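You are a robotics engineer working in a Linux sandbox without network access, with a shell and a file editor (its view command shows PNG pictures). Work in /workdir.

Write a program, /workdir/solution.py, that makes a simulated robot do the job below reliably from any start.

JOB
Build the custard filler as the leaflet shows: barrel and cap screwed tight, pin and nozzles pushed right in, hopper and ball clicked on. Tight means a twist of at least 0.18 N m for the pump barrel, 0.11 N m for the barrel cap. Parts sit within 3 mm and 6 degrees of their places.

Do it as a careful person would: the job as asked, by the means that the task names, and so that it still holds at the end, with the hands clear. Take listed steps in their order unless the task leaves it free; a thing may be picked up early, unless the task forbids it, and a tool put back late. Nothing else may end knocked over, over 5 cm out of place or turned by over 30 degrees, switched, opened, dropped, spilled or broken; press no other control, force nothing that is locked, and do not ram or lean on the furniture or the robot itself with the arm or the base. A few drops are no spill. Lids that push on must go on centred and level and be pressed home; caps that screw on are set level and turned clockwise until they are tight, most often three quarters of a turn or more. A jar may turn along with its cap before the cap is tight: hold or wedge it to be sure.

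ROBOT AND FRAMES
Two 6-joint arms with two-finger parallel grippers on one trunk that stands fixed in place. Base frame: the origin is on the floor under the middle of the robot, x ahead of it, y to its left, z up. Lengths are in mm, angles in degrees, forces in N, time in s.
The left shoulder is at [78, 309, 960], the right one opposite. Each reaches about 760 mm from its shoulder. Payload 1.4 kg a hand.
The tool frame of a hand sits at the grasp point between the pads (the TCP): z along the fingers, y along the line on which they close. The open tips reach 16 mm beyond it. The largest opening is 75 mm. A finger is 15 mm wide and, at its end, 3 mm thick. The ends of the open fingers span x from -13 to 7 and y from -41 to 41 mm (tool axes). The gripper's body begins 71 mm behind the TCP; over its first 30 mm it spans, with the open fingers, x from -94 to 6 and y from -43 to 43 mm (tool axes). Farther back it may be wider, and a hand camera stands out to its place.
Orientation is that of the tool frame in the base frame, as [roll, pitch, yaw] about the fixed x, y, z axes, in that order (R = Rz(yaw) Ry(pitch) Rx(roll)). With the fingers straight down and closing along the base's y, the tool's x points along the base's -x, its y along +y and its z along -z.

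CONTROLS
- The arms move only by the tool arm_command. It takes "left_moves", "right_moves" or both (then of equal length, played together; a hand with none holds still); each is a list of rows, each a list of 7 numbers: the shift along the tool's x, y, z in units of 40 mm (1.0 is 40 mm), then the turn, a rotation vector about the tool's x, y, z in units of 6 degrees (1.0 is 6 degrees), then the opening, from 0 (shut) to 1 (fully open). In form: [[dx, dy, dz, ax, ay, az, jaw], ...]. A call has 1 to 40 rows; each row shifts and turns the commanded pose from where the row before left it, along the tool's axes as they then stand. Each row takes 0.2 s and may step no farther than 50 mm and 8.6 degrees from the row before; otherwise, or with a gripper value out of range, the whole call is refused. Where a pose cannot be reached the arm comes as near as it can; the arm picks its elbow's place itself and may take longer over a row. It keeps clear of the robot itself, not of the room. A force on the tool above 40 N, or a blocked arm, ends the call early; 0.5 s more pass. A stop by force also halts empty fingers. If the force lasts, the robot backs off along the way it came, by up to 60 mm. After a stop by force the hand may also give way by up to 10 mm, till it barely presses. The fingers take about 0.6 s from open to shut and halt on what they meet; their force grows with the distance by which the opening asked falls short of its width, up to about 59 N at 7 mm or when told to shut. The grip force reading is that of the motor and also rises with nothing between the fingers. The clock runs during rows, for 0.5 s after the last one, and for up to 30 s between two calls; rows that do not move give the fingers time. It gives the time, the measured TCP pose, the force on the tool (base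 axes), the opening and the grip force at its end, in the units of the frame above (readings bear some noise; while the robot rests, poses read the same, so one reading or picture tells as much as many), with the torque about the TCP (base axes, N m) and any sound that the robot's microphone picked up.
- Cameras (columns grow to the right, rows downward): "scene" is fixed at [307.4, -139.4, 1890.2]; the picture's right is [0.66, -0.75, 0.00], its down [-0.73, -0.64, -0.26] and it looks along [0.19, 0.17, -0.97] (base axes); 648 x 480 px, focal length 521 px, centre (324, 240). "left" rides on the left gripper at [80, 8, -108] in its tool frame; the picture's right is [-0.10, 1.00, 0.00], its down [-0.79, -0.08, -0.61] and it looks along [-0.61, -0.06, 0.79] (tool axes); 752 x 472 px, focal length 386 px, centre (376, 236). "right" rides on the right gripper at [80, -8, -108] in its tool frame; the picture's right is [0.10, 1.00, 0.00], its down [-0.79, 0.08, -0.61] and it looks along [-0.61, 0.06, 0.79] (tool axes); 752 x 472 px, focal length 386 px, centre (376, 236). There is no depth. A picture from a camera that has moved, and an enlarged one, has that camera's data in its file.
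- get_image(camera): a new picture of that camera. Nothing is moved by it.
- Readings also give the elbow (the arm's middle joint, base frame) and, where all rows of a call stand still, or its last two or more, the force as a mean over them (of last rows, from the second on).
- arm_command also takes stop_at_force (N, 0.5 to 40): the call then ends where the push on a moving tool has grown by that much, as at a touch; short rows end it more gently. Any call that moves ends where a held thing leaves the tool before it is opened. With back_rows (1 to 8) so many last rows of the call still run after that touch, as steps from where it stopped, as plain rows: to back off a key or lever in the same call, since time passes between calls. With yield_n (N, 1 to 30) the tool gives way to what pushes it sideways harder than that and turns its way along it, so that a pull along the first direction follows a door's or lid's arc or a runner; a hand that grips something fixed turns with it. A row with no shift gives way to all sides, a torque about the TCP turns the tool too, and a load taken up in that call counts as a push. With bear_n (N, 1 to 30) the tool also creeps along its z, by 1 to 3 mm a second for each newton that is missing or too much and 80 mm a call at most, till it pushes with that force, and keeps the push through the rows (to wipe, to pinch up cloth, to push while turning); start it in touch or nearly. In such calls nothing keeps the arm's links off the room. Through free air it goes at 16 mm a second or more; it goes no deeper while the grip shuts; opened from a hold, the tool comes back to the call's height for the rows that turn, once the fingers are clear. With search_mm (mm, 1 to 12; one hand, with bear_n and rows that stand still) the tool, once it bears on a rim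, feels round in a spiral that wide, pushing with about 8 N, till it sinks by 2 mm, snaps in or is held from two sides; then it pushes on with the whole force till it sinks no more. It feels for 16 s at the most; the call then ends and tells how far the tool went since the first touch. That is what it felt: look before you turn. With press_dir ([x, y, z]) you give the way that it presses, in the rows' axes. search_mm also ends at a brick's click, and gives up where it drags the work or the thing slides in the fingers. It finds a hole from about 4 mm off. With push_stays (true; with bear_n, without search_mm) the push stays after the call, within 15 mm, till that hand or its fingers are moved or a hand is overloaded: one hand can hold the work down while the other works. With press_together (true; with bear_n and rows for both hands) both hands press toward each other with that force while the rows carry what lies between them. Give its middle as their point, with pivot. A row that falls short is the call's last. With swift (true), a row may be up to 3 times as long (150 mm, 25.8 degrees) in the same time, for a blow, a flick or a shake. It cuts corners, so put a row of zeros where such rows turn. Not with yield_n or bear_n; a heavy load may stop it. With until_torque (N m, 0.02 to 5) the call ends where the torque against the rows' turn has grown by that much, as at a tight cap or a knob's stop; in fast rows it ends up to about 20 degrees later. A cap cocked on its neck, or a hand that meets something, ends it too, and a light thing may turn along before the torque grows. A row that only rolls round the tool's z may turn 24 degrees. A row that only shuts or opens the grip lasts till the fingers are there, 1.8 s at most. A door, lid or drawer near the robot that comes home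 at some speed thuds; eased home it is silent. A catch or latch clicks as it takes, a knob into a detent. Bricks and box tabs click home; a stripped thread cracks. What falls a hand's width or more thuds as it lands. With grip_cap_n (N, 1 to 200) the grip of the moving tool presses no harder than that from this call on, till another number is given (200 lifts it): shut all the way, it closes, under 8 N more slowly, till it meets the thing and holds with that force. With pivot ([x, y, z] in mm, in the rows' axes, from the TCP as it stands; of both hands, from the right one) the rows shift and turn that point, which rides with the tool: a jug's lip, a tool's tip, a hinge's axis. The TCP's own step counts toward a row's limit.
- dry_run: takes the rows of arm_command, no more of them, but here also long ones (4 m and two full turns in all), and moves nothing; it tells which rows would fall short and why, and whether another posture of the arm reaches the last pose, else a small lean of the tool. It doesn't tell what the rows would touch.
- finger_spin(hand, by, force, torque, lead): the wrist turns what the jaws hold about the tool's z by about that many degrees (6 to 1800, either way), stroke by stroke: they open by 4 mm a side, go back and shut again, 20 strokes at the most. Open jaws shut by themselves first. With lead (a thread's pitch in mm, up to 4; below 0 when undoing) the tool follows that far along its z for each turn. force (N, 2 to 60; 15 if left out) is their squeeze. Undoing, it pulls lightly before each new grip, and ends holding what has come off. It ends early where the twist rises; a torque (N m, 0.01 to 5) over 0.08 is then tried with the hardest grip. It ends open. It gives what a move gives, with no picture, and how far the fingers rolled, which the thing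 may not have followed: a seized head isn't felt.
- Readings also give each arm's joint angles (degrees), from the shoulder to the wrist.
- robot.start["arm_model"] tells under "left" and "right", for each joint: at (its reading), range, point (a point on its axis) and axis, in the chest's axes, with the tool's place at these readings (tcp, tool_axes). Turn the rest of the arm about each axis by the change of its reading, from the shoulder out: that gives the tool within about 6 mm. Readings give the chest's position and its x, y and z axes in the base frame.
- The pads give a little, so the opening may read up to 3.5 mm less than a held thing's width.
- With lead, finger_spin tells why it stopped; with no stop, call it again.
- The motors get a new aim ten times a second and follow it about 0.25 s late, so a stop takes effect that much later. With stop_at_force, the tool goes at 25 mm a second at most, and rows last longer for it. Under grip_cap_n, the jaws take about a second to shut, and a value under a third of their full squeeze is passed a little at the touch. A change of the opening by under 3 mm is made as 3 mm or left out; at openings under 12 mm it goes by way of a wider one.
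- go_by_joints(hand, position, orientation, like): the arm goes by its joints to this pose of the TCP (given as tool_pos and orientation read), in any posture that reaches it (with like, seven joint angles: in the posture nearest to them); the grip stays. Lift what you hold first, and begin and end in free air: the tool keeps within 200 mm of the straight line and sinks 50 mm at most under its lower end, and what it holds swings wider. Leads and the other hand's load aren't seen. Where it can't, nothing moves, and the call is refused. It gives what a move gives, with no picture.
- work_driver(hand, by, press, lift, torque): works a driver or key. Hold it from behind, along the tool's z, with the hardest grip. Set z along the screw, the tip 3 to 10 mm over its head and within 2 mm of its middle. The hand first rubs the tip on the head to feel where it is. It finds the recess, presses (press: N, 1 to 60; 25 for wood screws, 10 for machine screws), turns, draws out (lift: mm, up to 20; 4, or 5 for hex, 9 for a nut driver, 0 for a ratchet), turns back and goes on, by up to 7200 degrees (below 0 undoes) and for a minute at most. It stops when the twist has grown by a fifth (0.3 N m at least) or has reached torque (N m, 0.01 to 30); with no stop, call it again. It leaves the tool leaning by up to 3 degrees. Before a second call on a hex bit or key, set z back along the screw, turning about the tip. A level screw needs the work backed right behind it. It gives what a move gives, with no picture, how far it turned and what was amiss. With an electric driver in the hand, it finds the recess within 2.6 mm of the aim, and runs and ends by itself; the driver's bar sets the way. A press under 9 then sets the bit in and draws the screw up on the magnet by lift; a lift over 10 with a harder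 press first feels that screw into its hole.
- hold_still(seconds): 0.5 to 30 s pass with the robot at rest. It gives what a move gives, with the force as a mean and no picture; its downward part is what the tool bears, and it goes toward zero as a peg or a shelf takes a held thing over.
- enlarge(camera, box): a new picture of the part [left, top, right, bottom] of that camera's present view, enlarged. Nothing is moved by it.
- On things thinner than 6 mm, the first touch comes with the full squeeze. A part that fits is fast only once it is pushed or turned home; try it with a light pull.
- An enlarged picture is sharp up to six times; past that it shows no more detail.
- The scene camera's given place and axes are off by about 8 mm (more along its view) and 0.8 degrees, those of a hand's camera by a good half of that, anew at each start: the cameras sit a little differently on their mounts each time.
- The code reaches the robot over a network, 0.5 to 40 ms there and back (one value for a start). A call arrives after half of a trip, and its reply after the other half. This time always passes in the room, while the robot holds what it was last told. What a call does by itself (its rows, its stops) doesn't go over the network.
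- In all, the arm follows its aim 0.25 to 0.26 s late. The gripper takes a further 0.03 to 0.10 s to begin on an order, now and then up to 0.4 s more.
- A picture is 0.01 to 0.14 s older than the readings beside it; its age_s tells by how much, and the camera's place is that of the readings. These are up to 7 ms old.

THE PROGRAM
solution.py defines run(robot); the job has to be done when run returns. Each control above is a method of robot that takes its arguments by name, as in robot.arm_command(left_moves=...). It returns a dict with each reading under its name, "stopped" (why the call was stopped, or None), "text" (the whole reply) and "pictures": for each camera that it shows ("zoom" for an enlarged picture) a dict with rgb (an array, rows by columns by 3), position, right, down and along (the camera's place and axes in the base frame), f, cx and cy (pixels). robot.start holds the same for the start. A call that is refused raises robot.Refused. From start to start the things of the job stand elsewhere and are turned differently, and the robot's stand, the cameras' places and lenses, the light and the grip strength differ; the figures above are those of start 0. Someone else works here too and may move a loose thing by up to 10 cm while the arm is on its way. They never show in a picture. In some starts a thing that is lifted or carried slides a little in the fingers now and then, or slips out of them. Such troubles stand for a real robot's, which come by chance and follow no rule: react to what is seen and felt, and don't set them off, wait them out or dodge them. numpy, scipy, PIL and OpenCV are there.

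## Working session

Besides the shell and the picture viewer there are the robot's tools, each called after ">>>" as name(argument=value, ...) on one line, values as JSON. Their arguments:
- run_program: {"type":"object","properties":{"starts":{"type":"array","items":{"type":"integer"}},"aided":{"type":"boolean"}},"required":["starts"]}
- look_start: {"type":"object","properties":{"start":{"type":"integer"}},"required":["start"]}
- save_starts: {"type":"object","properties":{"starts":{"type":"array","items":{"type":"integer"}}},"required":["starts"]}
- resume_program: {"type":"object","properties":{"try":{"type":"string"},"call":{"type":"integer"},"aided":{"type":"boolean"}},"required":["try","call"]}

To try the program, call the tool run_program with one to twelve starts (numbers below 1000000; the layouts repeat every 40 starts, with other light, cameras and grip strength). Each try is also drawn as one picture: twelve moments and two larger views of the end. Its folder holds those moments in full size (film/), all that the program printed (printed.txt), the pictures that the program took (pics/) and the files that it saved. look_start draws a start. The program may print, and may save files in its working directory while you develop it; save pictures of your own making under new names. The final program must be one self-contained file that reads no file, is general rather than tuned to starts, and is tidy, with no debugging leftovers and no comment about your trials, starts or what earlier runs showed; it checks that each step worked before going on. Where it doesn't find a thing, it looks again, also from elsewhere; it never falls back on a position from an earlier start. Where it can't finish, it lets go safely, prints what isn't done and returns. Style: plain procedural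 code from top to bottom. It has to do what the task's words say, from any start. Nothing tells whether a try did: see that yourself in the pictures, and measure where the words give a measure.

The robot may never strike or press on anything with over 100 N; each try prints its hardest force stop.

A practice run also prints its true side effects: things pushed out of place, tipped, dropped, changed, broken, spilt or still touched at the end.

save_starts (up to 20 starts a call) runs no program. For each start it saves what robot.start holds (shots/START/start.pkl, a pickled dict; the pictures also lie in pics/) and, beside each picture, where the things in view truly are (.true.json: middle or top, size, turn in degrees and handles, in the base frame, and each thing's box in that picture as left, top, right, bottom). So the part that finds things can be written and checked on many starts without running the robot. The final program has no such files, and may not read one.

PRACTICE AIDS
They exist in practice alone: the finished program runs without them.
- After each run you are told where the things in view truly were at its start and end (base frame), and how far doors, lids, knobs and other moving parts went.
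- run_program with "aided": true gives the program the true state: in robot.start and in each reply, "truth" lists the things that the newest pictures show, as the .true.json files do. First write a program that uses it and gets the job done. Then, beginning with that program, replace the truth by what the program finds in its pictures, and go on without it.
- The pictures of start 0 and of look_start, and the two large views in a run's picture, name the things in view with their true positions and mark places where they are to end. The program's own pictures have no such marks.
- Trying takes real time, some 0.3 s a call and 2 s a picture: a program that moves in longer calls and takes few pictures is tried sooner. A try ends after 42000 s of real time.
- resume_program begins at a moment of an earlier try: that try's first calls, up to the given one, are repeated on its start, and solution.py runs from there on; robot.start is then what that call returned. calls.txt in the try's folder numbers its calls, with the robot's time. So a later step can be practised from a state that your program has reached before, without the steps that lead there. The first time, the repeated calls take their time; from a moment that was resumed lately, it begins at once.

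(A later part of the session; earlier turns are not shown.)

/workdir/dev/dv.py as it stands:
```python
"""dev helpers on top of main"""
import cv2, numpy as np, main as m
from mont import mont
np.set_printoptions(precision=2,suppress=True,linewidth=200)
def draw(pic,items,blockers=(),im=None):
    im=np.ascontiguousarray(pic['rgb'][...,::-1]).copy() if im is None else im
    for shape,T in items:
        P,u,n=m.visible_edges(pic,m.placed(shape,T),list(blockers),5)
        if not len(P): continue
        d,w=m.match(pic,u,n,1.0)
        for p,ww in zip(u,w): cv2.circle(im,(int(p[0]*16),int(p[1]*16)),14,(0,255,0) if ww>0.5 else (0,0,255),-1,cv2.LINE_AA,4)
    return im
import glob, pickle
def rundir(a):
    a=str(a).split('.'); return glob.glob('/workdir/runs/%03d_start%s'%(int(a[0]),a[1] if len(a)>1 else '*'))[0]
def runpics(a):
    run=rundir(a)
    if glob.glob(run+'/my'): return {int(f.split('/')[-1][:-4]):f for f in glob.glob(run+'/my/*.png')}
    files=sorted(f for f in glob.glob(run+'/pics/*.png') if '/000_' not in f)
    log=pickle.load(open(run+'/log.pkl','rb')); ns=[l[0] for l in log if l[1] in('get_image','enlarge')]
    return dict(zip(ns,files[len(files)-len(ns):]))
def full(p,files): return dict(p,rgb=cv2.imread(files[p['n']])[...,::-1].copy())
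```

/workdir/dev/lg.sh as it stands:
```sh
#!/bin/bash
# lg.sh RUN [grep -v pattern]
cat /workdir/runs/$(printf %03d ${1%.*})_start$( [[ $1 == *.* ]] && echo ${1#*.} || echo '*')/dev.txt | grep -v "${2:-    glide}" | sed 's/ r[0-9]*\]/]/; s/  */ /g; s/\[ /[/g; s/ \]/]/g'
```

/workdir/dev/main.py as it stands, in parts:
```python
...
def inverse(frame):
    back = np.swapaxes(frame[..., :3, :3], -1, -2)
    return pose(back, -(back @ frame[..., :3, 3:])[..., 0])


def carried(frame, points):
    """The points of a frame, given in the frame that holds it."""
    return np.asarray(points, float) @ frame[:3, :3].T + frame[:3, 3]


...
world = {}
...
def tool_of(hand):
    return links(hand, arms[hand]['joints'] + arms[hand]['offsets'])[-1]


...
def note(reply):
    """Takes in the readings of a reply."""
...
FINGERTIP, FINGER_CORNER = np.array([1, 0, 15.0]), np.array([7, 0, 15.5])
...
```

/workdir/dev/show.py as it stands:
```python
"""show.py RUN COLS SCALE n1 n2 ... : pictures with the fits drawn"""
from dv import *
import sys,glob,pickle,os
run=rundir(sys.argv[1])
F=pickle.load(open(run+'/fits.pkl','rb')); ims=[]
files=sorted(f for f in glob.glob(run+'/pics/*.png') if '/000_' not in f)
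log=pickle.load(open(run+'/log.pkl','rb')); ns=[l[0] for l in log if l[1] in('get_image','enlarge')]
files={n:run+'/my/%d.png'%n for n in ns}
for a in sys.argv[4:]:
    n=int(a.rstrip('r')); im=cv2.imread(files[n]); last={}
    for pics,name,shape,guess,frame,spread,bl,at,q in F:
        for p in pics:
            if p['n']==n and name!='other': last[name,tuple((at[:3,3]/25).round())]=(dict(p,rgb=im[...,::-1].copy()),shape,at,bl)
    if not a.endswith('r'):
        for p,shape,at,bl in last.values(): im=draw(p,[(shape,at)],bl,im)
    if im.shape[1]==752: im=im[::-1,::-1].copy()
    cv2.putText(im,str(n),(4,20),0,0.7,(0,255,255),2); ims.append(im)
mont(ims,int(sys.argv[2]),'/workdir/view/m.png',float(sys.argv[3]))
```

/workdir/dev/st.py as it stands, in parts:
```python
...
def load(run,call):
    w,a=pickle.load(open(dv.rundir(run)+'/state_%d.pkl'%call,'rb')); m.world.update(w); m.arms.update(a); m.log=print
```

```bash
cd /workdir/dev; cat > calls.py <<'E'
"""calls.py RUN STATE FROM TO hand: tool in body frame per call"""
import pickle,sys,numpy as np,st,dv
from main import *
np.set_printoptions(suppress=True,linewidth=200)
st.load(sys.argv[1],int(sys.argv[2])); hand=sys.argv[5]
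for k,c,kw,r in pickle.load(open(dv.rundir(sys.argv[1])+'/log.pkl','rb')):
    if int(sys.argv[3])<=k<=int(sys.argv[4]) and hand+'_joint angles' in r:
        note(r); t=inverse(world['body'])@tool_of(hand)
        print(k,c,len(kw.get(hand+'_moves',[])),r['time'],carried(t,FINGER_CORNER).round(1),t[:3,1].round(2),r[hand+'_force'],r[hand+'_finger_gap'],r[hand+'_grasp_force'],r[hand+'_joint angles'])
E
python3 calls.py 58.5 109 104 114 left; python3 calls.py 58.5 320 315 325 left; python3 calls.py 58.2 493 501 506 left; python3 show.py 58.5 2 0.8 109r 114r 320r 325r; cp ../view/m.png ../view/m1.png; python3 show.py 58.2 2 0.8 503r 517r
```

```text
104 arm_command 5 174.3 [-98.1  -7.1  88.1] [-0.99  0.01  0.16] [-1.9, 0.9, 1.6] 4.8 11.0 [22.3, 46.5, 0.0, 70.5, 37.6, 107.6, 14.2]
105 arm_command 5 175.9 [-100.4   -5.7   85.1] [-0.99  0.01  0.16] [3.6, -3.1, -0.5] 4.8 11.9 [21.7, 46.1, 0.0, 72.3, 35.4, 107.8, 14.0]
106 arm_command 9 178.2 [-101.3   -5.4   83.1] [-1.    0.01  0.03] [1.3, -1.5, 2.7] 4.6 10.6 [18.9, 45.0, 0.0, 74.1, 33.8, 99.8, 15.1]
107 hold_still 0 179.2 [-101.3   -5.6   83.3] [-1.    0.01  0.03] [1.7, -1.4, 1.5] 4.6 10.4 [18.9, 44.9, 0.0, 74.2, 33.8, 99.8, 15.1]
110 arm_command 1 180.6 [-109.3   -6.6   83.7] [-1.   -0.    0.04] [2.7, -0.4, 3.0] 29.5 0.0 [18.2, 44.8, 0.0, 74.2, 34.6, 100.4, 15.0]
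111 arm_command 5 182.1 [-109.4   -7.5  112.1] [-1.   -0.    0.04] [0.7, -0.8, -1.5] 29.5 0.2 [18.4, 43.2, 0.0, 70.2, 40.4, 100.1, 15.0]
112 hold_still 0 183.1 [-109.4   -7.5  112.3] [-1.   -0.    0.04] [0.1, 0.2, -2.2] 29.5 0.0 [18.4, 43.1, 0.0, 70.2, 40.4, 100.1, 15.0]
315 arm_command 5 431.2 [-96.8 -11.9  88. ] [-0.97 -0.19  0.17] [-3.0, 2.7, 3.6] 4.8 11.2 [25.5, 40.7, 0.0, 85.0, 22.5, 118.8, 23.4]
316 arm_command 6 432.9 [-101.1   -8.    83.4] [-0.97 -0.18  0.14] [2.2, -1.8, 1.2] 4.8 12.4 [24.0, 40.2, 0.0, 87.4, 18.7, 116.6, 22.2]
317 arm_command 9 435.3 [-100.5   -7.9   82.2] [-0.98 -0.17  0.03] [-2.1, -1.3, 2.8] 4.8 12.1 [21.7, 38.2, 0.0, 90.7, 15.5, 110.1, 24.0]
318 hold_still 0 436.3 [-100.5   -7.9   82.2] [-0.98 -0.17  0.03] [-1.6, -0.3, 3.1] 4.8 12.5 [21.7, 38.2, 0.0, 90.7, 15.5, 110.1, 24.0]
321 arm_command 1 437.7 [-110.3  -10.9   82.6] [-0.98 -0.19  0.04] [-3.5, 0.7, 2.7] 29.5 0.0 [21.0, 37.5, 0.0, 91.6, 15.9, 110.8, 23.7]
322 arm_command 4 439.1 [-109.8  -10.3  113.7] [-0.98 -0.19  0.04] [-0.6, -0.2, -2.0] 29.7 0.0 [21.4, 35.0, 0.0, 88.2, 21.7, 110.7, 23.6]
323 hold_still 0 440.1 [-109.8  -10.3  113.9] [-0.98 -0.19  0.04] [-0.5, 0.6, -0.2] 29.7 0.1 [21.4, 34.9, 0.0, 88.2, 21.7, 110.7, 23.6]
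501 arm_command 4 683.1 [-303.   -35.4   17.2] [-1.   -0.09 -0.01] [0.0, -0.5, 1.3] 73.0 0.2 [-5.0, 33.8, 0.0, 118.2, -16.3, 89.8, -0.6]
502 hold_still 0 684.1 [-303.   -35.5   17.1] [-1.   -0.09 -0.01] [0.4, 0.9, 1.1] 73.0 0.1 [-5.0, 33.8, 0.0, 118.2, -16.3, 89.8, -0.6]
504 arm_command 4 685.7 [-307.2  -20.5    6.2] [-0.99 -0.11 -0.  ] [-2.4, -0.3, 1.2] 73.0 0.1 [-5.0, 37.5, 0.0, 117.8, -23.1, 90.8, -0.3]
505 arm_command 3 690.0 [-308.   -12.9   11.7] [-0.99 -0.11 -0.  ] [-1.4, -0.5, 0.9] 0.0 44.3 [-5.0, 37.5, 0.0, 117.3, -24.1, 90.6, -0.2]
506 arm_command 1 691.5 [-308.   -14.7    9.6] [-0.99 -0.11 -0.  ] [0.0, -0.5, 1.5] 74.0 0.1 [-4.9, 37.6, 0.0, 117.3, -23.7, 90.8, -0.2]
```

View /workdir/view/m1.png

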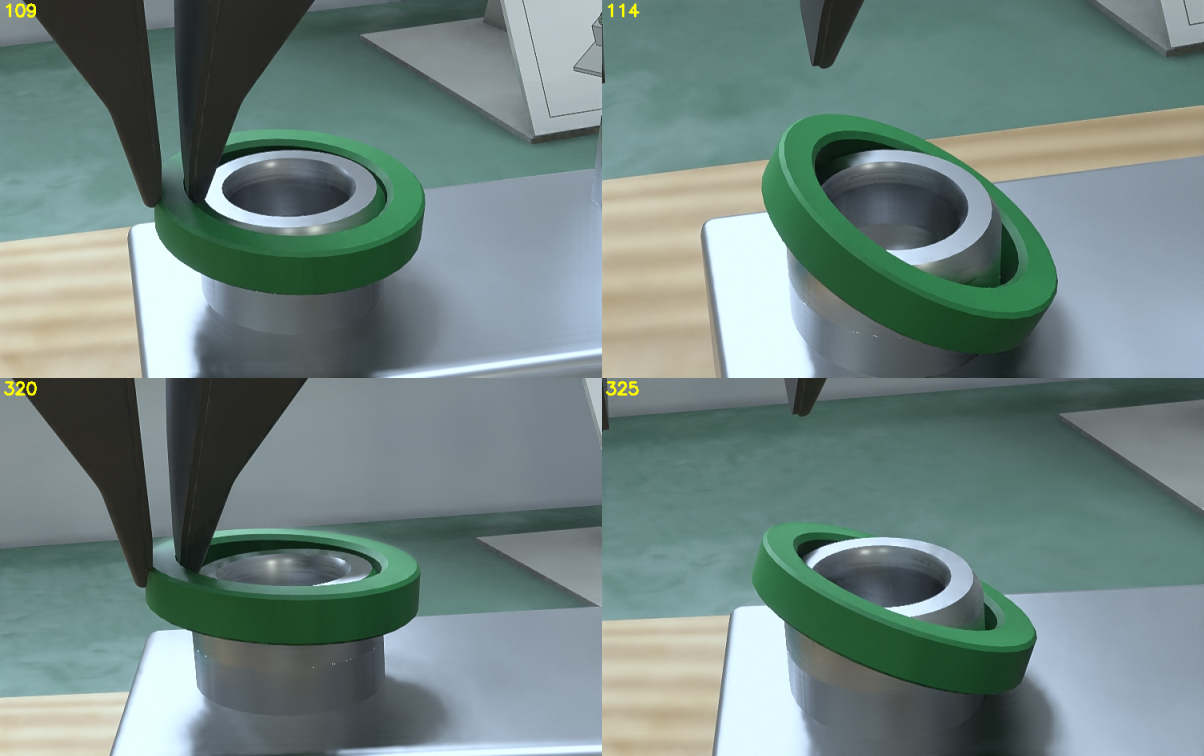

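View /workdir/view/m.png

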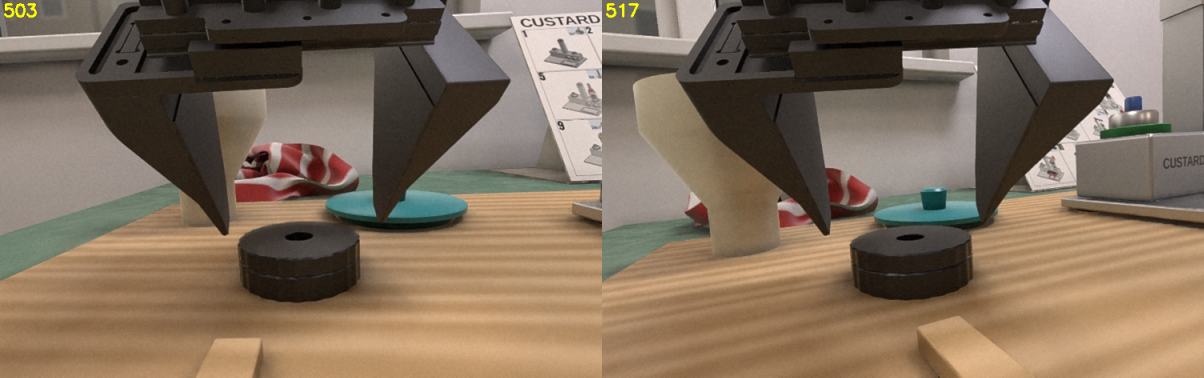

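```bash
cd /workdir/dev; ./lg.sh 58.2 "trim\|  fit" | awk -F'[][ ]' '($2>=501 && $2<=504) || ($2>=515 && $2<=518) || $2==532|| $2==597' | cut -c1-170; python3 - <<'E'
import pickle,numpy as np
L=pickle.load(open('../runs/058_start2/log.pkl','rb'))
for k,c,kw,r in L:
    if k in(504,518,532,597): print(k,r['left_force'],r['left_ft_torque'],r['left_joint angles'],r['left_tool_pos'],r['left_orientation'],[l for l in r['text'].split('\n') if not l.startswith(('left_','right_','chest','time'))])
E
```

```text
[501 683s] glide [0.4 1.5 0. 1.6 1.2 -0.4] err [-0.1 -1.57 -0.8 3.9 0.47 -0.86] aim-read [0.38 -0.81 -2.12 6.38 1.84 -1.31] L
[504 686s] glide [-0.1 2.6 -0.4 -0.5 0.5 -0.9] err [-0.08 -1.11 -0.06 6.28 -0.42 -1.23] aim-read [0.14 -1.14 -2.55 5.77 1.19 -1.68] 
[504 686s] pick miss [-17.4 0.2 7.7 -0.5 -5.1 -1.1]
[515 702s] glide [0.7 0.5 0.5 3.2 2. -0.5] err [0.04 -1.21 -1.42 4.77 0.28 -0.64] aim-read [0.52 -1.63 -1.56 7.27 1.91 -1.58] L
[518 704s] glide [0.1 2.8 -0.8 0.1 0.5 -0.7] err [0.07 -1.02 -0.28 6.09 -0.08 -0.75] aim-read [0.57 -1.43 -2.77 6.99 1.69 -1.68] 
[518 704s] pick miss [-12.5 8.4 6. -1.9 -4.1 1.]
[532 722s] glide [0. 2.7 0.3 -0.3 0.5 -1.2] err [0.04 1.52 -1.57 8.57 1.38 -1.06] aim-read [0.32 1.34 -1.71 8.06 3.93 -2.] 
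[532 722s] pick miss [-21.6 21.3 -3.3 -4.7 -4.5 4.6]
[597 798s] glide [-0.6 2.4 0.9 -3.2 -2.1 -0.3] err [-0.09 0.23 -0.01 0.08 -0.38 0.64] aim-read [-0.36 0.96 0.23 -0.41 -0.78 -0.29] 
[597 798s] pick miss [-0.7 1.3 -1. -0.1 0.4 0.9]
504 [-2.4, -0.3, 1.2] [-0.01, 0.03, -0.03] [-5.0, 37.5, 0.0, 117.8, -23.1, 90.8, -0.3] [543.7, 345.1, 777.9] [179.0, 47.8, -175.4] ["left joints allow a turn about the tool's z of: [120.0, -120.0]"]
518 [-1.5, -0.4, 0.9] [-0.04, -0.01, 0.02] [-10.9, 37.9, 0.0, 119.2, -24.3, 69.5, -22.6] [537.4, 348.9, 775.8] [174.4, 50.2, 156.7] ["left joints allow a turn about the tool's z of: [90.0, -140.0]"]
532 [-1.4, -1.1, 6.8] [-0.13, 0.15, 0.03] [-16.6, 42.3, 0.0, 102.1, 4.0, 48.7, -58.0] [549.1, 360.7, 788.0] [167.2, 48.9, 120.6] ["left joints allow a turn about the tool's z of: [50.0, -180.0]"]
597 [-1.1, -0.9, 1.6] [0.08, 0.0, 0.05] [-17.4, 58.4, 0.0, 69.9, 51.7, 45.8, -93.5] [539.9, 361.9, 769.4] [176.7, 44.1, 102.6] ["left joints allow a turn about the tool's z of: [20.0, -220.0]"]
```

```bash
cd /workdir; ls; ls dev dev/src; wc -l dev/src/*
```

```text
dev
pics
runs
shots
solution.py
start0
view
dev:
__pycache__
all3.pkl
ba.py
ba2.py
ba3.py
base.py
body0.pkl
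body0.py
body1.pkl
build.py
cal24.pkl
calls.py
cams2.pkl
col.py
data.py
dv.py
e1.py
ed.py
ex1.py
final.py
fine.py
fing.py
geo.py
go.py
kerr.py
kin0.py
layout.pkl
leaf.py
lg.sh
m1.py
main.py
mont.py
montf.py
ref.py
show.py
sm.sh
src
src_v6
src_v7
st.py
stiff.py
t1.py
t2.py
t3.py
t4.py
t5.py
t6.py
t7.py
t_route.py
tp.py
tq.py
tr.py
ts.py
wrap.py
wt.py
zooms.sh

dev/src:
a_geometry.py
b_kit.py
c_vision.py
d_arm.py
e_looking.py
f_planning.py
g_handling.py
h_job.py
  206 dev/src/a_geometry.py
   77 dev/src/b_kit.py
  152 dev/src/c_vision.py
  330 dev/src/d_arm.py
  242 dev/src/e_looking.py
  142 dev/src/f_planning.py
  558 dev/src/g_handling.py
  110 dev/src/h_job.py
 1817 total
```

```bash
cd /workdir/dev/src; cat a_geometry.py b_kit.py c_vision.py
```

```text
"""Builds the custard filler of the leaflet.

The hand cameras find each part by laying a model's edges on the picture. The same fit, with the part in the
fingers and its seat in one view, steers it in, and afterwards tells whether it is home.

Lengths are in mm, angles in degrees, forces in N and torques in N m. Poses are 4 x 4 matrices. The body's frame
has its origin on the board under the post, x toward the pump, y away from the nozzles and z up.
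"""
import heapq
import itertools

import cv2
import numpy as np
from scipy.optimize import least_squares
from scipy.spatial import ConvexHull
from scipy.spatial.transform import Rotation


class Trouble(Exception):
    """Something did not go as planned."""


# ---------------------------------------------------------------- poses

X, Y, Z = np.eye(3)


def pose(rotation, position):
    result = np.zeros(np.broadcast_shapes(np.shape(rotation)[:-2], np.shape(position)[:-1]) + (4, 4))
    result[..., :3, :3], result[..., :3, 3], result[..., 3, 3] = rotation, position, 1
    return result


def shift(position):
    return pose(np.eye(3), position)


def turn(axis, angle=1.0):
    """A turn about an axis through the origin; a list of angles gives a list of poses."""
    return pose(Rotation.from_rotvec(np.multiply.outer(angle, axis), degrees=True).as_matrix(), np.zeros(3))


def inverse(frame):
    back = np.swapaxes(frame[..., :3, :3], -1, -2)
    return pose(back, -(back @ frame[..., :3, 3:])[..., 0])


def carried(frame, points):
    """The points of a frame, given in the frame that holds it."""
    return np.asarray(points, float) @ frame[:3, :3].T + frame[:3, 3]


def twist(numbers):
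    """The pose of a shift and a rotation vector."""
    return shift(numbers[:3]) @ turn(numbers[3:6])


def untwist(frame):
    return np.concatenate([frame[..., :3, 3], Rotation.from_matrix(frame[..., :3, :3]).as_rotvec(degrees=True)], -1)


def pointing(heading, tilt):
    """The tool with its fingers tilted from straight down toward a heading, the camera behind them."""
    return turn(Z, heading) @ turn(Y, 180 - tilt)


def length(vector):
    return np.linalg.norm(vector, axis=-1)


# ---------------------------------------------------------------- shapes: lists of convex or turned solids

def hull(corners, sharp=True):
    """A convex solid with flat faces. One that is not sharp shows only the edges that lie on its silhouette."""
    corners = np.array(corners, float)
    skin = ConvexHull(corners)
    joins = sorted((*sorted(np.delete(face, k)), i, j) for i, face in enumerate(skin.simplices)
                   for k, j in enumerate(skin.neighbors[i])
                   if j > i and skin.equations[i, :3] @ skin.equations[j, :3] < (0.97 if sharp else 0.9999))
    edges, faces = corners[np.array(joins)[:, :2]], skin.equations[np.array(joins)[:, 2:]]
    return dict(frame=np.eye(4), planes=np.unique(skin.equations.round(5), axis=0), middle=corners.mean(0), opaque=True,
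                radius=length(corners - corners.mean(0)).max(), **(dict(lines=edges) if sharp else dict(folds=(edges, faces))))


def box(x0, x1, y0, y1, z0, z1):
    return hull([[x, y, z] for x in (x0, x1) for y in (y0, y1) for z in (z0, z1)])


def rounded(x, y, z, radius):
    """Points round a level rectangle from -x to x and from -y to y, with rounded corners."""
    angles = np.radians([0, 30, 60, 90])
    corner = np.c_[x - radius * (1 - np.cos(angles)), y - radius * (1 - np.sin(angles)), z + 0 * angles]
    return np.vstack([corner, corner[::-1] * [-1, 1, 1], corner * [-1, -1, 1], corner[::-1] * [1, -1, 1]])


def lathe(profile, frame=np.eye(4), opaque=True):
    """A solid turned about z from (radius, height) corners; a third entry marks a corner that shows no edge."""
    profile = np.array([(*corner, 0)[:3] for corner in profile], float)
    section = np.vstack([profile[:, :2] + nudge for nudge in ([0, 0], [-0.01, 0], [0, 0.01])])
    section[section[:, 0] <= 0, 0] = -50
    low, high = profile[:, 1].min(), profile[:, 1].max()
    return dict(frame=frame, profile=profile, section=ConvexHull(section).equations, middle=Z * (low + high) / 2,
                radius=np.hypot(profile[:, 0].max(), (high - low) / 2), opaque=opaque)


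def tube(outer, inner, low, high, frame=np.eye(4), opaque=True):
    return lathe([(inner, low), (outer, low), (outer, high), (inner, high), (inner, low, 1)], frame, opaque)


def sphere(radius, height):
    """A sphere whose middle lies on z, with a flat foot at the origin."""
    angles = np.linspace(-np.arcsin(height / radius), np.pi / 2, 12)
    return dict(lathe([(radius * np.cos(a), height + radius * np.sin(a), 1) for a in angles]), sphere=(radius, height))


def placed(shape, frame):
    return [{**solid, 'frame': frame @ solid['frame']} for solid in shape]


def distance(shape, points, far=60):
    """About how far the points lie outside a shape, up to far; below zero inside it."""
    flat = points.reshape(-1, 3)
    result = np.full(len(flat), float(far))
    for solid in shape:
        offset = flat - carried(solid['frame'], solid['middle'])
        near = np.flatnonzero(np.einsum('ij,ij->i', offset, offset) < (solid['radius'] + far) ** 2)
        local = carried(np.linalg.inv(solid['frame']), flat[near])
        if 'planes' in solid:
            outside = local @ solid['planes'][:, :3].T + solid['planes'][:, 3]
        else:
            outside = np.c_[length(local[:, :2]), local[:, 2]] @ solid['section'][:, :2].T + solid['section'][:, 2]
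        result[near] = np.minimum(result[near], outside.max(1))
    return result.reshape(points.shape[:-1])


def outline(shape, eye, step):
    """Points along the edges of a shape as seen from eye, and the directions of those edges."""
    points, directions = [np.zeros((0, 3))], [np.zeros((0, 3))]
    for solid in shape:
        frame, lines = solid['frame'], list(solid.get('lines', []))
        local, circles = carried(np.linalg.inv(frame), eye), []
        if 'folds' in solid:
            edges, faces = solid['folds']
            lines.extend(edges[np.prod(faces @ [*local, 1], 1) < 0])
        elif 'sphere' in solid:
            radius, height = solid['sphere']
            sight = local - height * Z
            frame = frame @ pose(Rotation.align_vectors([sight], [Z])[0].as_matrix(), height * Z)
            circles = [(radius * np.sqrt(1 - min(1, radius ** 2 / (sight @ sight))), radius ** 2 / length(sight))]
        elif 'profile' in solid:
            circles = [(radius, height) for radius, height, smooth in solid['profile'] if radius > 0 and not smooth]
            for (r0, z0, _), (r1, z1, _) in zip(solid['profile'], solid['profile'][1:]):
                graze = (r0 + (r1 - r0) / (z1 - z0) * (local[2] - z0)) / length(local[:2]) if z1 > z0 + 0.3 else 1
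                if abs(graze) < 1:
                    for angle in np.arctan2(local[1], local[0]) + np.array([1, -1]) * np.arccos(graze):
                        lines.append([[r * np.cos(angle), r * np.sin(angle), z] for r, z in ((r0, z0), (r1, z1))])
        for radius, height in circles:
            angles = np.linspace(0, 2 * np.pi, int(2 * np.pi * radius / step) + 4)[1:]
            cos, sin = np.cos(angles), np.sin(angles)
            points.append(carried(frame, np.c_[radius * cos, radius * sin, height + 0 * cos]))
            directions.append(np.c_[-sin, cos, 0 * cos] @ frame[:3, :3].T)
        for line in lines:
            start, end = carried(frame, line)
            count = max(1, int(length(end - start) / step))
            points.append(start + np.outer((np.arange(count) + 0.5) / count, end - start))
            directions.append(np.tile((end - start) / length(end - start), (count, 1)))
    return np.vstack(points), np.vstack(directions)


def hidden(shape, points, eye, slack):
    """Which points a shape hides from eye, when it is shrunk by slack (or grown, if that is below zero)."""
    result = np.zeros(len(points), bool)
    span = length(eye - points)
    rays = (points - eye) / span[:, None]
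    for solid in shape:
        middle = carried(solid['frame'], solid['middle']) - eye
        near = np.flatnonzero(middle @ middle - (rays @ middle) ** 2 < (solid['radius'] + 3) ** 2)
        if not solid['opaque'] or not len(near):
            continue
        back = np.linalg.inv(solid['frame'])
        p = carried(back, points[near])
        v = carried(back, eye) - p
        with np.errstate(divide='ignore', invalid='ignore'):
            if 'planes' in solid:
                speed = v @ solid['planes'][:, :3].T
                t = -(p @ solid['planes'][:, :3].T + solid['planes'][:, 3] + slack) / speed
                result[near] |= np.where(speed < 0, t, 0).max(1).clip(0) < np.where(speed >= 0, t, 1).min(1).clip(None, 1)
                continue
            first = max(6 * slack, 0) / span[near]
            for (r0, z0, _), (r1, z1, _) in zip(solid['profile'], solid['profile'][1:]):
                if z0 == z1:
                    t = (z0 - p[:, 2]) / v[:, 2]
                    r = length(p[:, :2] + t[:, None] * v[:, :2])
                    result[near] |= (t > first) & (t < 1) & (r >= min(r0, r1)) & (r < max(r0, r1) - slack)
                    continue
                k = (r1 - r0) / (z1 - z0)
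                r = r0 + k * (p[:, 2] - z0) - slack * np.sign(z1 - z0) * np.hypot(1, k)
                a = v[:, 0] ** 2 + v[:, 1] ** 2 - (k * v[:, 2]) ** 2
                b = p[:, 0] * v[:, 0] + p[:, 1] * v[:, 1] - r * k * v[:, 2]
                root = np.sqrt(b * b - a * (p[:, 0] ** 2 + p[:, 1] ** 2 - r * r))
                for t in ((-b - root) / a, (-b + root) / a):
                    z = p[:, 2] + t * v[:, 2]
                    result[near] |= (t > first) & (t < 1) & (z > min(z0, z1)) & (z < max(z0, z1))
    return result


# ---------------------------------------------------------------- the kit

ALONG_Y = turn(X, -90)
INLET, PUMP = -80, 70
BODY = [
    box(-119.4, 124.4, -129.3, 39.2, 2.2, 11.6), box(-109.6, 103.9, -31, 31, 11.6, 61.5),
    *[lathe([(16.9, 61.5), (16.9, 79.5, 1), (15.6, 82), (11.9, 82), (11.9, 70, 1), (0, 70)], shift([x, 0, 0]))
      for x in (INLET, PUMP)],
    *[lathe([(0, -31), (8.9, -31, 1), (8.9, -56), (11.2, -56), (11.2, -31)], shift([x, 0, 43.6]) @ ALONG_Y)
      for x in (35, 85)],
    box(-11.8, 11.8, -15.7, 15.7, 61.5, 185.6), box(-15, -11.8, -15.7, 15.7, 170.6, 206),
    box(-11.8, 11.8, -15.7, -8.7, 185.6, 206), box(-11.8, 11.8, 8.7, 15.7, 185.6, 206),
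    lathe([(5, -15.7)], shift([0, 0, 194]) @ ALONG_Y),
    *[box(20, 100, y - 1.4, y + 1.4, 11.6, 16.6) for y in (-123.7, -60.5)],
    *[box(x - 1.5, x + 1.5, -121.2, -63, 11.6, 16.6) for x in (6.5, 113.5)]]

# Upright parts have their origin in the middle of their foot, the handle in its hole, and the pin and the nozzles
# in the shoulder that seats, with y along the way in. rest: the origin's height over the board. axis: what the part
# is round about. colour: the logarithms of red / green, blue / green and brightness, each against the board's wood.
KIT = {
    'hopper': dict(rest=0, axis=Z, colour=(-0.08, 0.08, 0.0), shape=[
        lathe([(0, 0), (21.9, 0), (21.9, 32, 1)]),
        lathe([(0, 32), (21.9, 32, 1), (52.4, 82.7, 1), (52.4, 108.8), (49, 108.8), (49, 83, 1), (0, 83)])]),
    'lid': dict(rest=0, axis=Z, colour=(-0.75, 0.25, 0.0), shape=[
        lathe([(0, 7), (54, 7), (54, 10.4), (0, 10.4)]), lathe([(0, 10.4), (50, 10.4, 1), (0, 12)]),
        lathe([(0, 11.6), (9.9, 11.6), (12, 27.9), (10.3, 30), (0, 30)])]),
    'tray': dict(rest=0, axis=None, colour=(-0.12, 0.22, -1.1), shape=[
        dict(hull(np.vstack([rounded(50 - k, 28.1 - k, z, 5.7 - k) for k, z in ((2.3, 0), (0, 2.3), (0, 15.8), (2.2, 18))]), False),
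             lines=np.roll(rounded(47.6, 26.3, 18, 3), 1, 0).reshape(4, 4, 3)[:, :2])]),
    'handle': dict(rest=16, axis=None, colour=(-0.11, 0.18, -0.2), shape=[
        box(-10.7, 127.8, -7.6, 7.6, -7.67, 7.67),
        lathe([(3.9, 7.7), (3.9, 21.7, 1), (2.5, 24), (0, 24)], shift([118.2, 0, 0])),
        *[lathe([(5, y)], ALONG_Y) for y in (-7.6, 7.6)]]),
    'cap': dict(rest=0, axis=Z, colour=(-0.11, 0.2, -0.9), shape=[
        lathe([(0, 0.2), (27.65, 0.2), (27.65, 18), (6.9, 18), (6.9, 12, 1), (0, 12)])]),
    'ball': dict(rest=0, axis=Z, colour=(0.8, 0.15, -0.9), shape=[sphere(16.5, 15)]),
    'ring': dict(rest=7, axis=Z, colour=(-0.6, -0.25, -0.5), shape=[
        lathe([(18, 0.4), (24, 0.4), (24, 7.35), (23.45, 8), (18.6, 8), (18, 7.35, 1), (18, 0.4, 1)])]),
    'collar': dict(rest=0, axis=Z, colour=(0.05, -0.75, -0.2), shape=[
        lathe([(6.65, 0.4), (13, 0.2), (13, 13.2), (12.45, 14), (7.6, 14), (6.65, 12.7), (6.65, 0.4, 1)])]),
    'cone': dict(rest=0, axis=Z, colour=(-0.38, 0.68, -0.8), shape=[
        lathe([(0, 0), (8.5, 0), (10, 2, 1), (10, 6), (0, 6)]), lathe([(5.95, 6), (5.95, 23, 1), (5.1, 25), (0, 25)])]),
    'pin': dict(rest=20, axis=Y, colour=(0.09, -0.58, -0.3), shape=[
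        lathe([(0, -16), (7.87, -16), (8.8, -14.85), (8.8, -0.2), (0, -0.2)], ALONG_Y),
        lathe([(3.98, 0), (3.98, 36.6), (1.5, 42), (0, 42)], ALONG_Y)]),
    'nozzle': dict(rest=20, axis=Y, colour=(-0.13, 0.2, 0.15), shape=[
        lathe([(0, -18.1), (5.9, -18.1), (9.8, -14), (9.8, 0), (0, 0)], ALONG_Y),
        lathe([(7, 0), (7, 22.5), (0, 22.5)], ALONG_Y),
        lathe([(0, -60.6), (2, -60.6), (3.05, -56.3), (3.05, -18.1)], ALONG_Y)]),
    'piston': dict(rest=0, axis=Z, colour=(-0.11, 0.2, 0.0), shape=[
        lathe([(0, 0.1), (16.5, 0.1), (16.5, 13.9), (0, 13.9)]),
        lathe([(6, 13.9), (6, 70.6, 1), (5.15, 73), (0, 73)])]),
    'spring': dict(rest=0, axis=Z, colour=(-0.1, 0.18, -0.1), shape=[
        tube(15.8, 13.4, z - 1.2, z + 1.2, opaque=False) for z in (1.3, 28.7)] + [
        lathe([(0, 2), (15.6, 2, 1), (15.6, 28, 1), (0, 28)], opaque=False)]),
    'barrel': dict(rest=0, axis=Z, colour=(-0.1, 0.15, -0.1), shape=[tube(22, 19.2, 0.2, 75, opaque=False)]),
}


def kind(name):
    return KIT[name.split()[0]]


def filling(shape, low, high, count):
    """Points spread evenly over where the distance from a shape lies between low and high."""
    edges = outline(shape, np.array([300.0, 200, 100]), 3)[0]
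    points = np.random.default_rng(0).uniform(edges.min(0) - max(high, 0), edges.max(0) + max(high, 0), (6000, 3))
    gap = distance(shape, points)
    return points[(gap > low) & (gap < high)][:count]


for part in KIT.values():
    part['inside'], part['around'] = filling(part['shape'], -99, -0.5, 24), filling(part['shape'], 6, 12, 24)
    part['skin'] = filling(part['shape'], -2, 0, 60)
    part['middle'], part['low'] = part['skin'].mean(0), outline(part['shape'], 500 * X, 1)[0][:, 2].min()


# ---------------------------------------------------------------- fitting shapes to pictures
# A picture carries its camera's pose in the base frame, and the shape of the hand that hides some of it.

def project(picture, points):
    local = carried(inverse(picture['pose']), points)
    scale = picture['f'] / np.maximum(local[..., 2:], 1e-3)
    return local[..., :2] * scale + [picture['cx'] - 0.5, picture['cy'] - 0.5]


def in_view(picture, points, blockers):
    pixels, eye = project(picture, points), picture['pose'][:3, 3]
    seen = ((pixels > 3) & (pixels < np.array(picture['rgb'].shape[1::-1]) - 4)).all(1)
    seen[seen] = ~hidden(picture['hand'], points[seen], eye, -1.2)
    seen[seen] = ~hidden(blockers, points[seen], eye, 0.25)
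    return seen


def visible_edges(picture, shape, blockers, spacing):
    """Points on the shape's edges that the picture should show, their pixels and the edges' normals there."""
    eye = picture['pose'][:3, 3]
    away = length(carried(shape[0]['frame'], shape[0]['middle']) - eye)
    points, directions = outline(shape, eye, spacing * max(away, 80) / picture['f'])
    seen = in_view(picture, points, shape + blockers)
    pixels = project(picture, points[seen])
    along = project(picture, points[seen] + 0.1 * directions[seen]) - pixels
    return points[seen], pixels, along[:, ::-1] * [-1, 1] / (length(along)[:, None] + 1e-9)


def gradients(picture):
    if 'gradients' not in picture:
        smooth = cv2.GaussianBlur(np.sqrt(picture['rgb'].astype('f4') + 20) * 24, (0, 0), 0.9)
        picture['gradients'] = [cv2.Sobel(smooth, cv2.CV_32F, k, 1 - k, scale=1 / 8) for k in (1, 0)]
        picture['grain'] = max(1.0, 2.5 * float(np.median(length(picture['gradients'][0][::4, ::4]))))
    return picture['gradients']


def edge_maps(picture, blur):
    """How much each pixel looks like an edge, for eight directions of its normal."""
    if 'maps' not in picture:
        gx, gy = gradients(picture)
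        xx, xy, yy = (cv2.GaussianBlur(np.einsum('ijk,ijk->ij', a, b), (0, 0), 0.7)
                      for a, b in ((gx, gx), (gx, gy), (gy, gy)))
        across = [np.sqrt(np.maximum(0, cos * cos * xx + 2 * cos * sin * xy + sin * sin * yy))
                  for angle in np.arange(8) * np.pi / 8 for cos, sin in [np.float32([np.cos(angle), np.sin(angle)])]]
        picture['maps'] = {0: [np.maximum(0, across[k] - 1.5 * across[k - 4]) / (across[k] + 2 * picture['grain'])
                               for k in range(8)]}
    maps = picture['maps']
    if blur not in maps:
        maps[blur] = np.stack([cv2.GaussianBlur(m, (0, 0), blur) - cv2.blur(m, (int(8 * blur + 9) | 1,) * 2)
                               for m in maps[0]])
    return maps[blur]


def edge_score(picture, pixels, normals, blur):
    """How well edge points lie on the picture's edges; the points run along the last axis but one."""
    maps = edge_maps(picture, blur)
    way = np.rint(np.arctan2(normals[..., 1], normals[..., 0]) * 8 / np.pi).astype(int) % 8
    at = np.rint(pixels.clip(0, np.array(maps.shape[:0:-1]) - 1)).astype(int)
    return maps[way, at[..., 1], at[..., 0]].sum(-1) * blur


def match(picture, pixels, normals, sigma):
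    """For each edge point: how far along its normal the picture's edge lies, and how sure that is (0 to 1)."""
    gx, gy = gradients(picture)
    steps = np.arange(-int(3 * sigma + 2.5), int(3 * sigma + 2.5) + 1)
    nx, ny, along, across = normals[:, :1], normals[:, 1:], 0, 0
    for side in (-1.5, 0, 1.5):
        x, y = np.float32(pixels[:, :1] + steps * nx + side * ny), np.float32(pixels[:, 1:] + steps * ny - side * nx)
        a, b = cv2.remap(gx, x, y, cv2.INTER_CUBIC), cv2.remap(gy, x, y, cv2.INTER_CUBIC)
        across = across + (a * nx[..., None] + b * ny[..., None]) / 3
        along = along + (a * ny[..., None] - b * nx[..., None]) / 3
    before, here, after = (length(across)[:, k:len(steps) - 2 + k] for k in range(3))
    peak = (here > before) & (here >= after)
    offset = steps[1:-1] + np.where(peak, 0.5 * (before - after) / np.minimum(before - 2 * here + after, -1e-6), 0)
    strength = np.maximum(0, here - 1.5 * length(along)[:, 1:-1]) ** 2 / (here ** 2 + (1.5 * picture['grain']) ** 2)
    weight = peak * strength * np.sqrt(here / (here.max(1)[:, None] + 1e-6)) * np.exp(-0.5 * (offset / sigma) ** 2)
    total = weight.sum(1)
    return (weight * offset).sum(1) / (total + 1e-9), total / (total + 0.15)


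def fit(pictures, shape, guess, frame, spread, blockers=()):
    """Moves a shape from a guessed pose until its edges lie on those of the pictures.

    spread tells how far off the guess may be: shifts along the axes of frame, then turns about them.
    Gives the pose and the share of its edges that were found.
    """
    spread = np.array(spread, float)

    def moved(x):
        return frame @ twist(x * spread) @ inverse(frame)

    def linearise(x, spacing):
        views, now = [], moved(x)
        nudges = [moved(x + 0.01 * unit) @ inverse(now) for unit in np.eye(6)]
        for picture in pictures:
            points, pixels, normals = visible_edges(picture, placed(shape, now @ guess), list(blockers), spacing)
            if len(points):
                slopes = np.stack([project(picture, carried(nudge, points)) - pixels for nudge in nudges], 2) / 0.01
                views.append((picture, pixels, normals, slopes))
        return views

    rng, x = np.random.default_rng(0), np.zeros(6)
    views = linearise(x, 5)
    total = sum(len(view[1]) for view in views)
    if total < 10:
        return guess, 0.0
    metric = sum(np.einsum('iak,ial->kl', view[3], view[3]) for view in views) / total
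    size = np.sqrt(np.trace(metric))
    views = [(picture, *(array[keep] for array in arrays)) for picture, *arrays in views
             for keep in [rng.random(len(arrays[0])) < 300 / total]]

    def best(trials, blur, count):
        score = sum(edge_score(picture, pixels + (trials @ slopes.reshape(-1, 6).T).reshape(len(trials), -1, 2),
                               normals, blur) for picture, pixels, normals, slopes in views)
        return trials[np.argsort(0.0015 * (trials ** 2).sum(1) - score / min(total, 300))[:count]]

    trials = rng.normal(size=(int(np.clip(120 * size, 500, 4000)), 6)) * 1.3 * (spread > 0)
    for blur in [b for b in (6, 3, 3, 1.5, 1.5, 1.5) if b <= max(1.5, size / 2.5)]:
        trials = best(trials, blur, 25)
        scatter = np.linalg.cholesky(np.linalg.inv(metric * 6 / blur ** 2 + 3 * np.eye(6)))
        trials = np.vstack([trials, np.repeat(trials, 20, 0) + rng.normal(size=(500, 6)) @ scatter.T * (spread > 0)])
    x, quality = best(trials, 1.5, 1)[0], 0.0
    for sigma in (2.5, 1.5, 1.0, 1.0):
        stiffness, pull, weights = np.eye(6), -x, []
        for picture, pixels, normals, slopes in linearise(x, 5):
            offset, weight = match(picture, pixels, normals, sigma)
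            rows = np.einsum('ia,iak->ik', normals, slopes)
            stiffness = stiffness + 0.4 * rows.T @ (rows * weight[:, None])
            pull = pull + 0.4 * rows.T @ (weight * offset)
            weights.extend(weight)
        x, quality = x + np.linalg.solve(stiffness, pull), sum(weights) / (len(weights) + 5)
    return twist(untwist(moved(x) @ guess)), quality


def peaks(places, scores, apart, count):
    """The indices of the best places that lie some way apart."""
    found, scores = [], scores.copy()
    while len(found) < count and scores.max() > 0:
        found.append(scores.argmax())
        scores[length(places - places[found[-1]]) < apart] = 0
    return found


def colours(picture, points):
    """The logarithms of red / green, blue / green and brightness where the picture shows the points."""
    if 'colours' not in picture:
        red, green, blue = np.log(cv2.GaussianBlur(picture['rgb'].astype('f4'), (0, 0), 1.2) + 12).transpose(2, 0, 1)
        picture['colours'] = np.dstack([red - green, blue - green, green])
    at = np.rint(project(picture, points).clip(0, np.array(picture['rgb'].shape[1::-1]) - 1)).astype(int)
    return picture['colours'][at[..., 1], at[..., 0]]
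```

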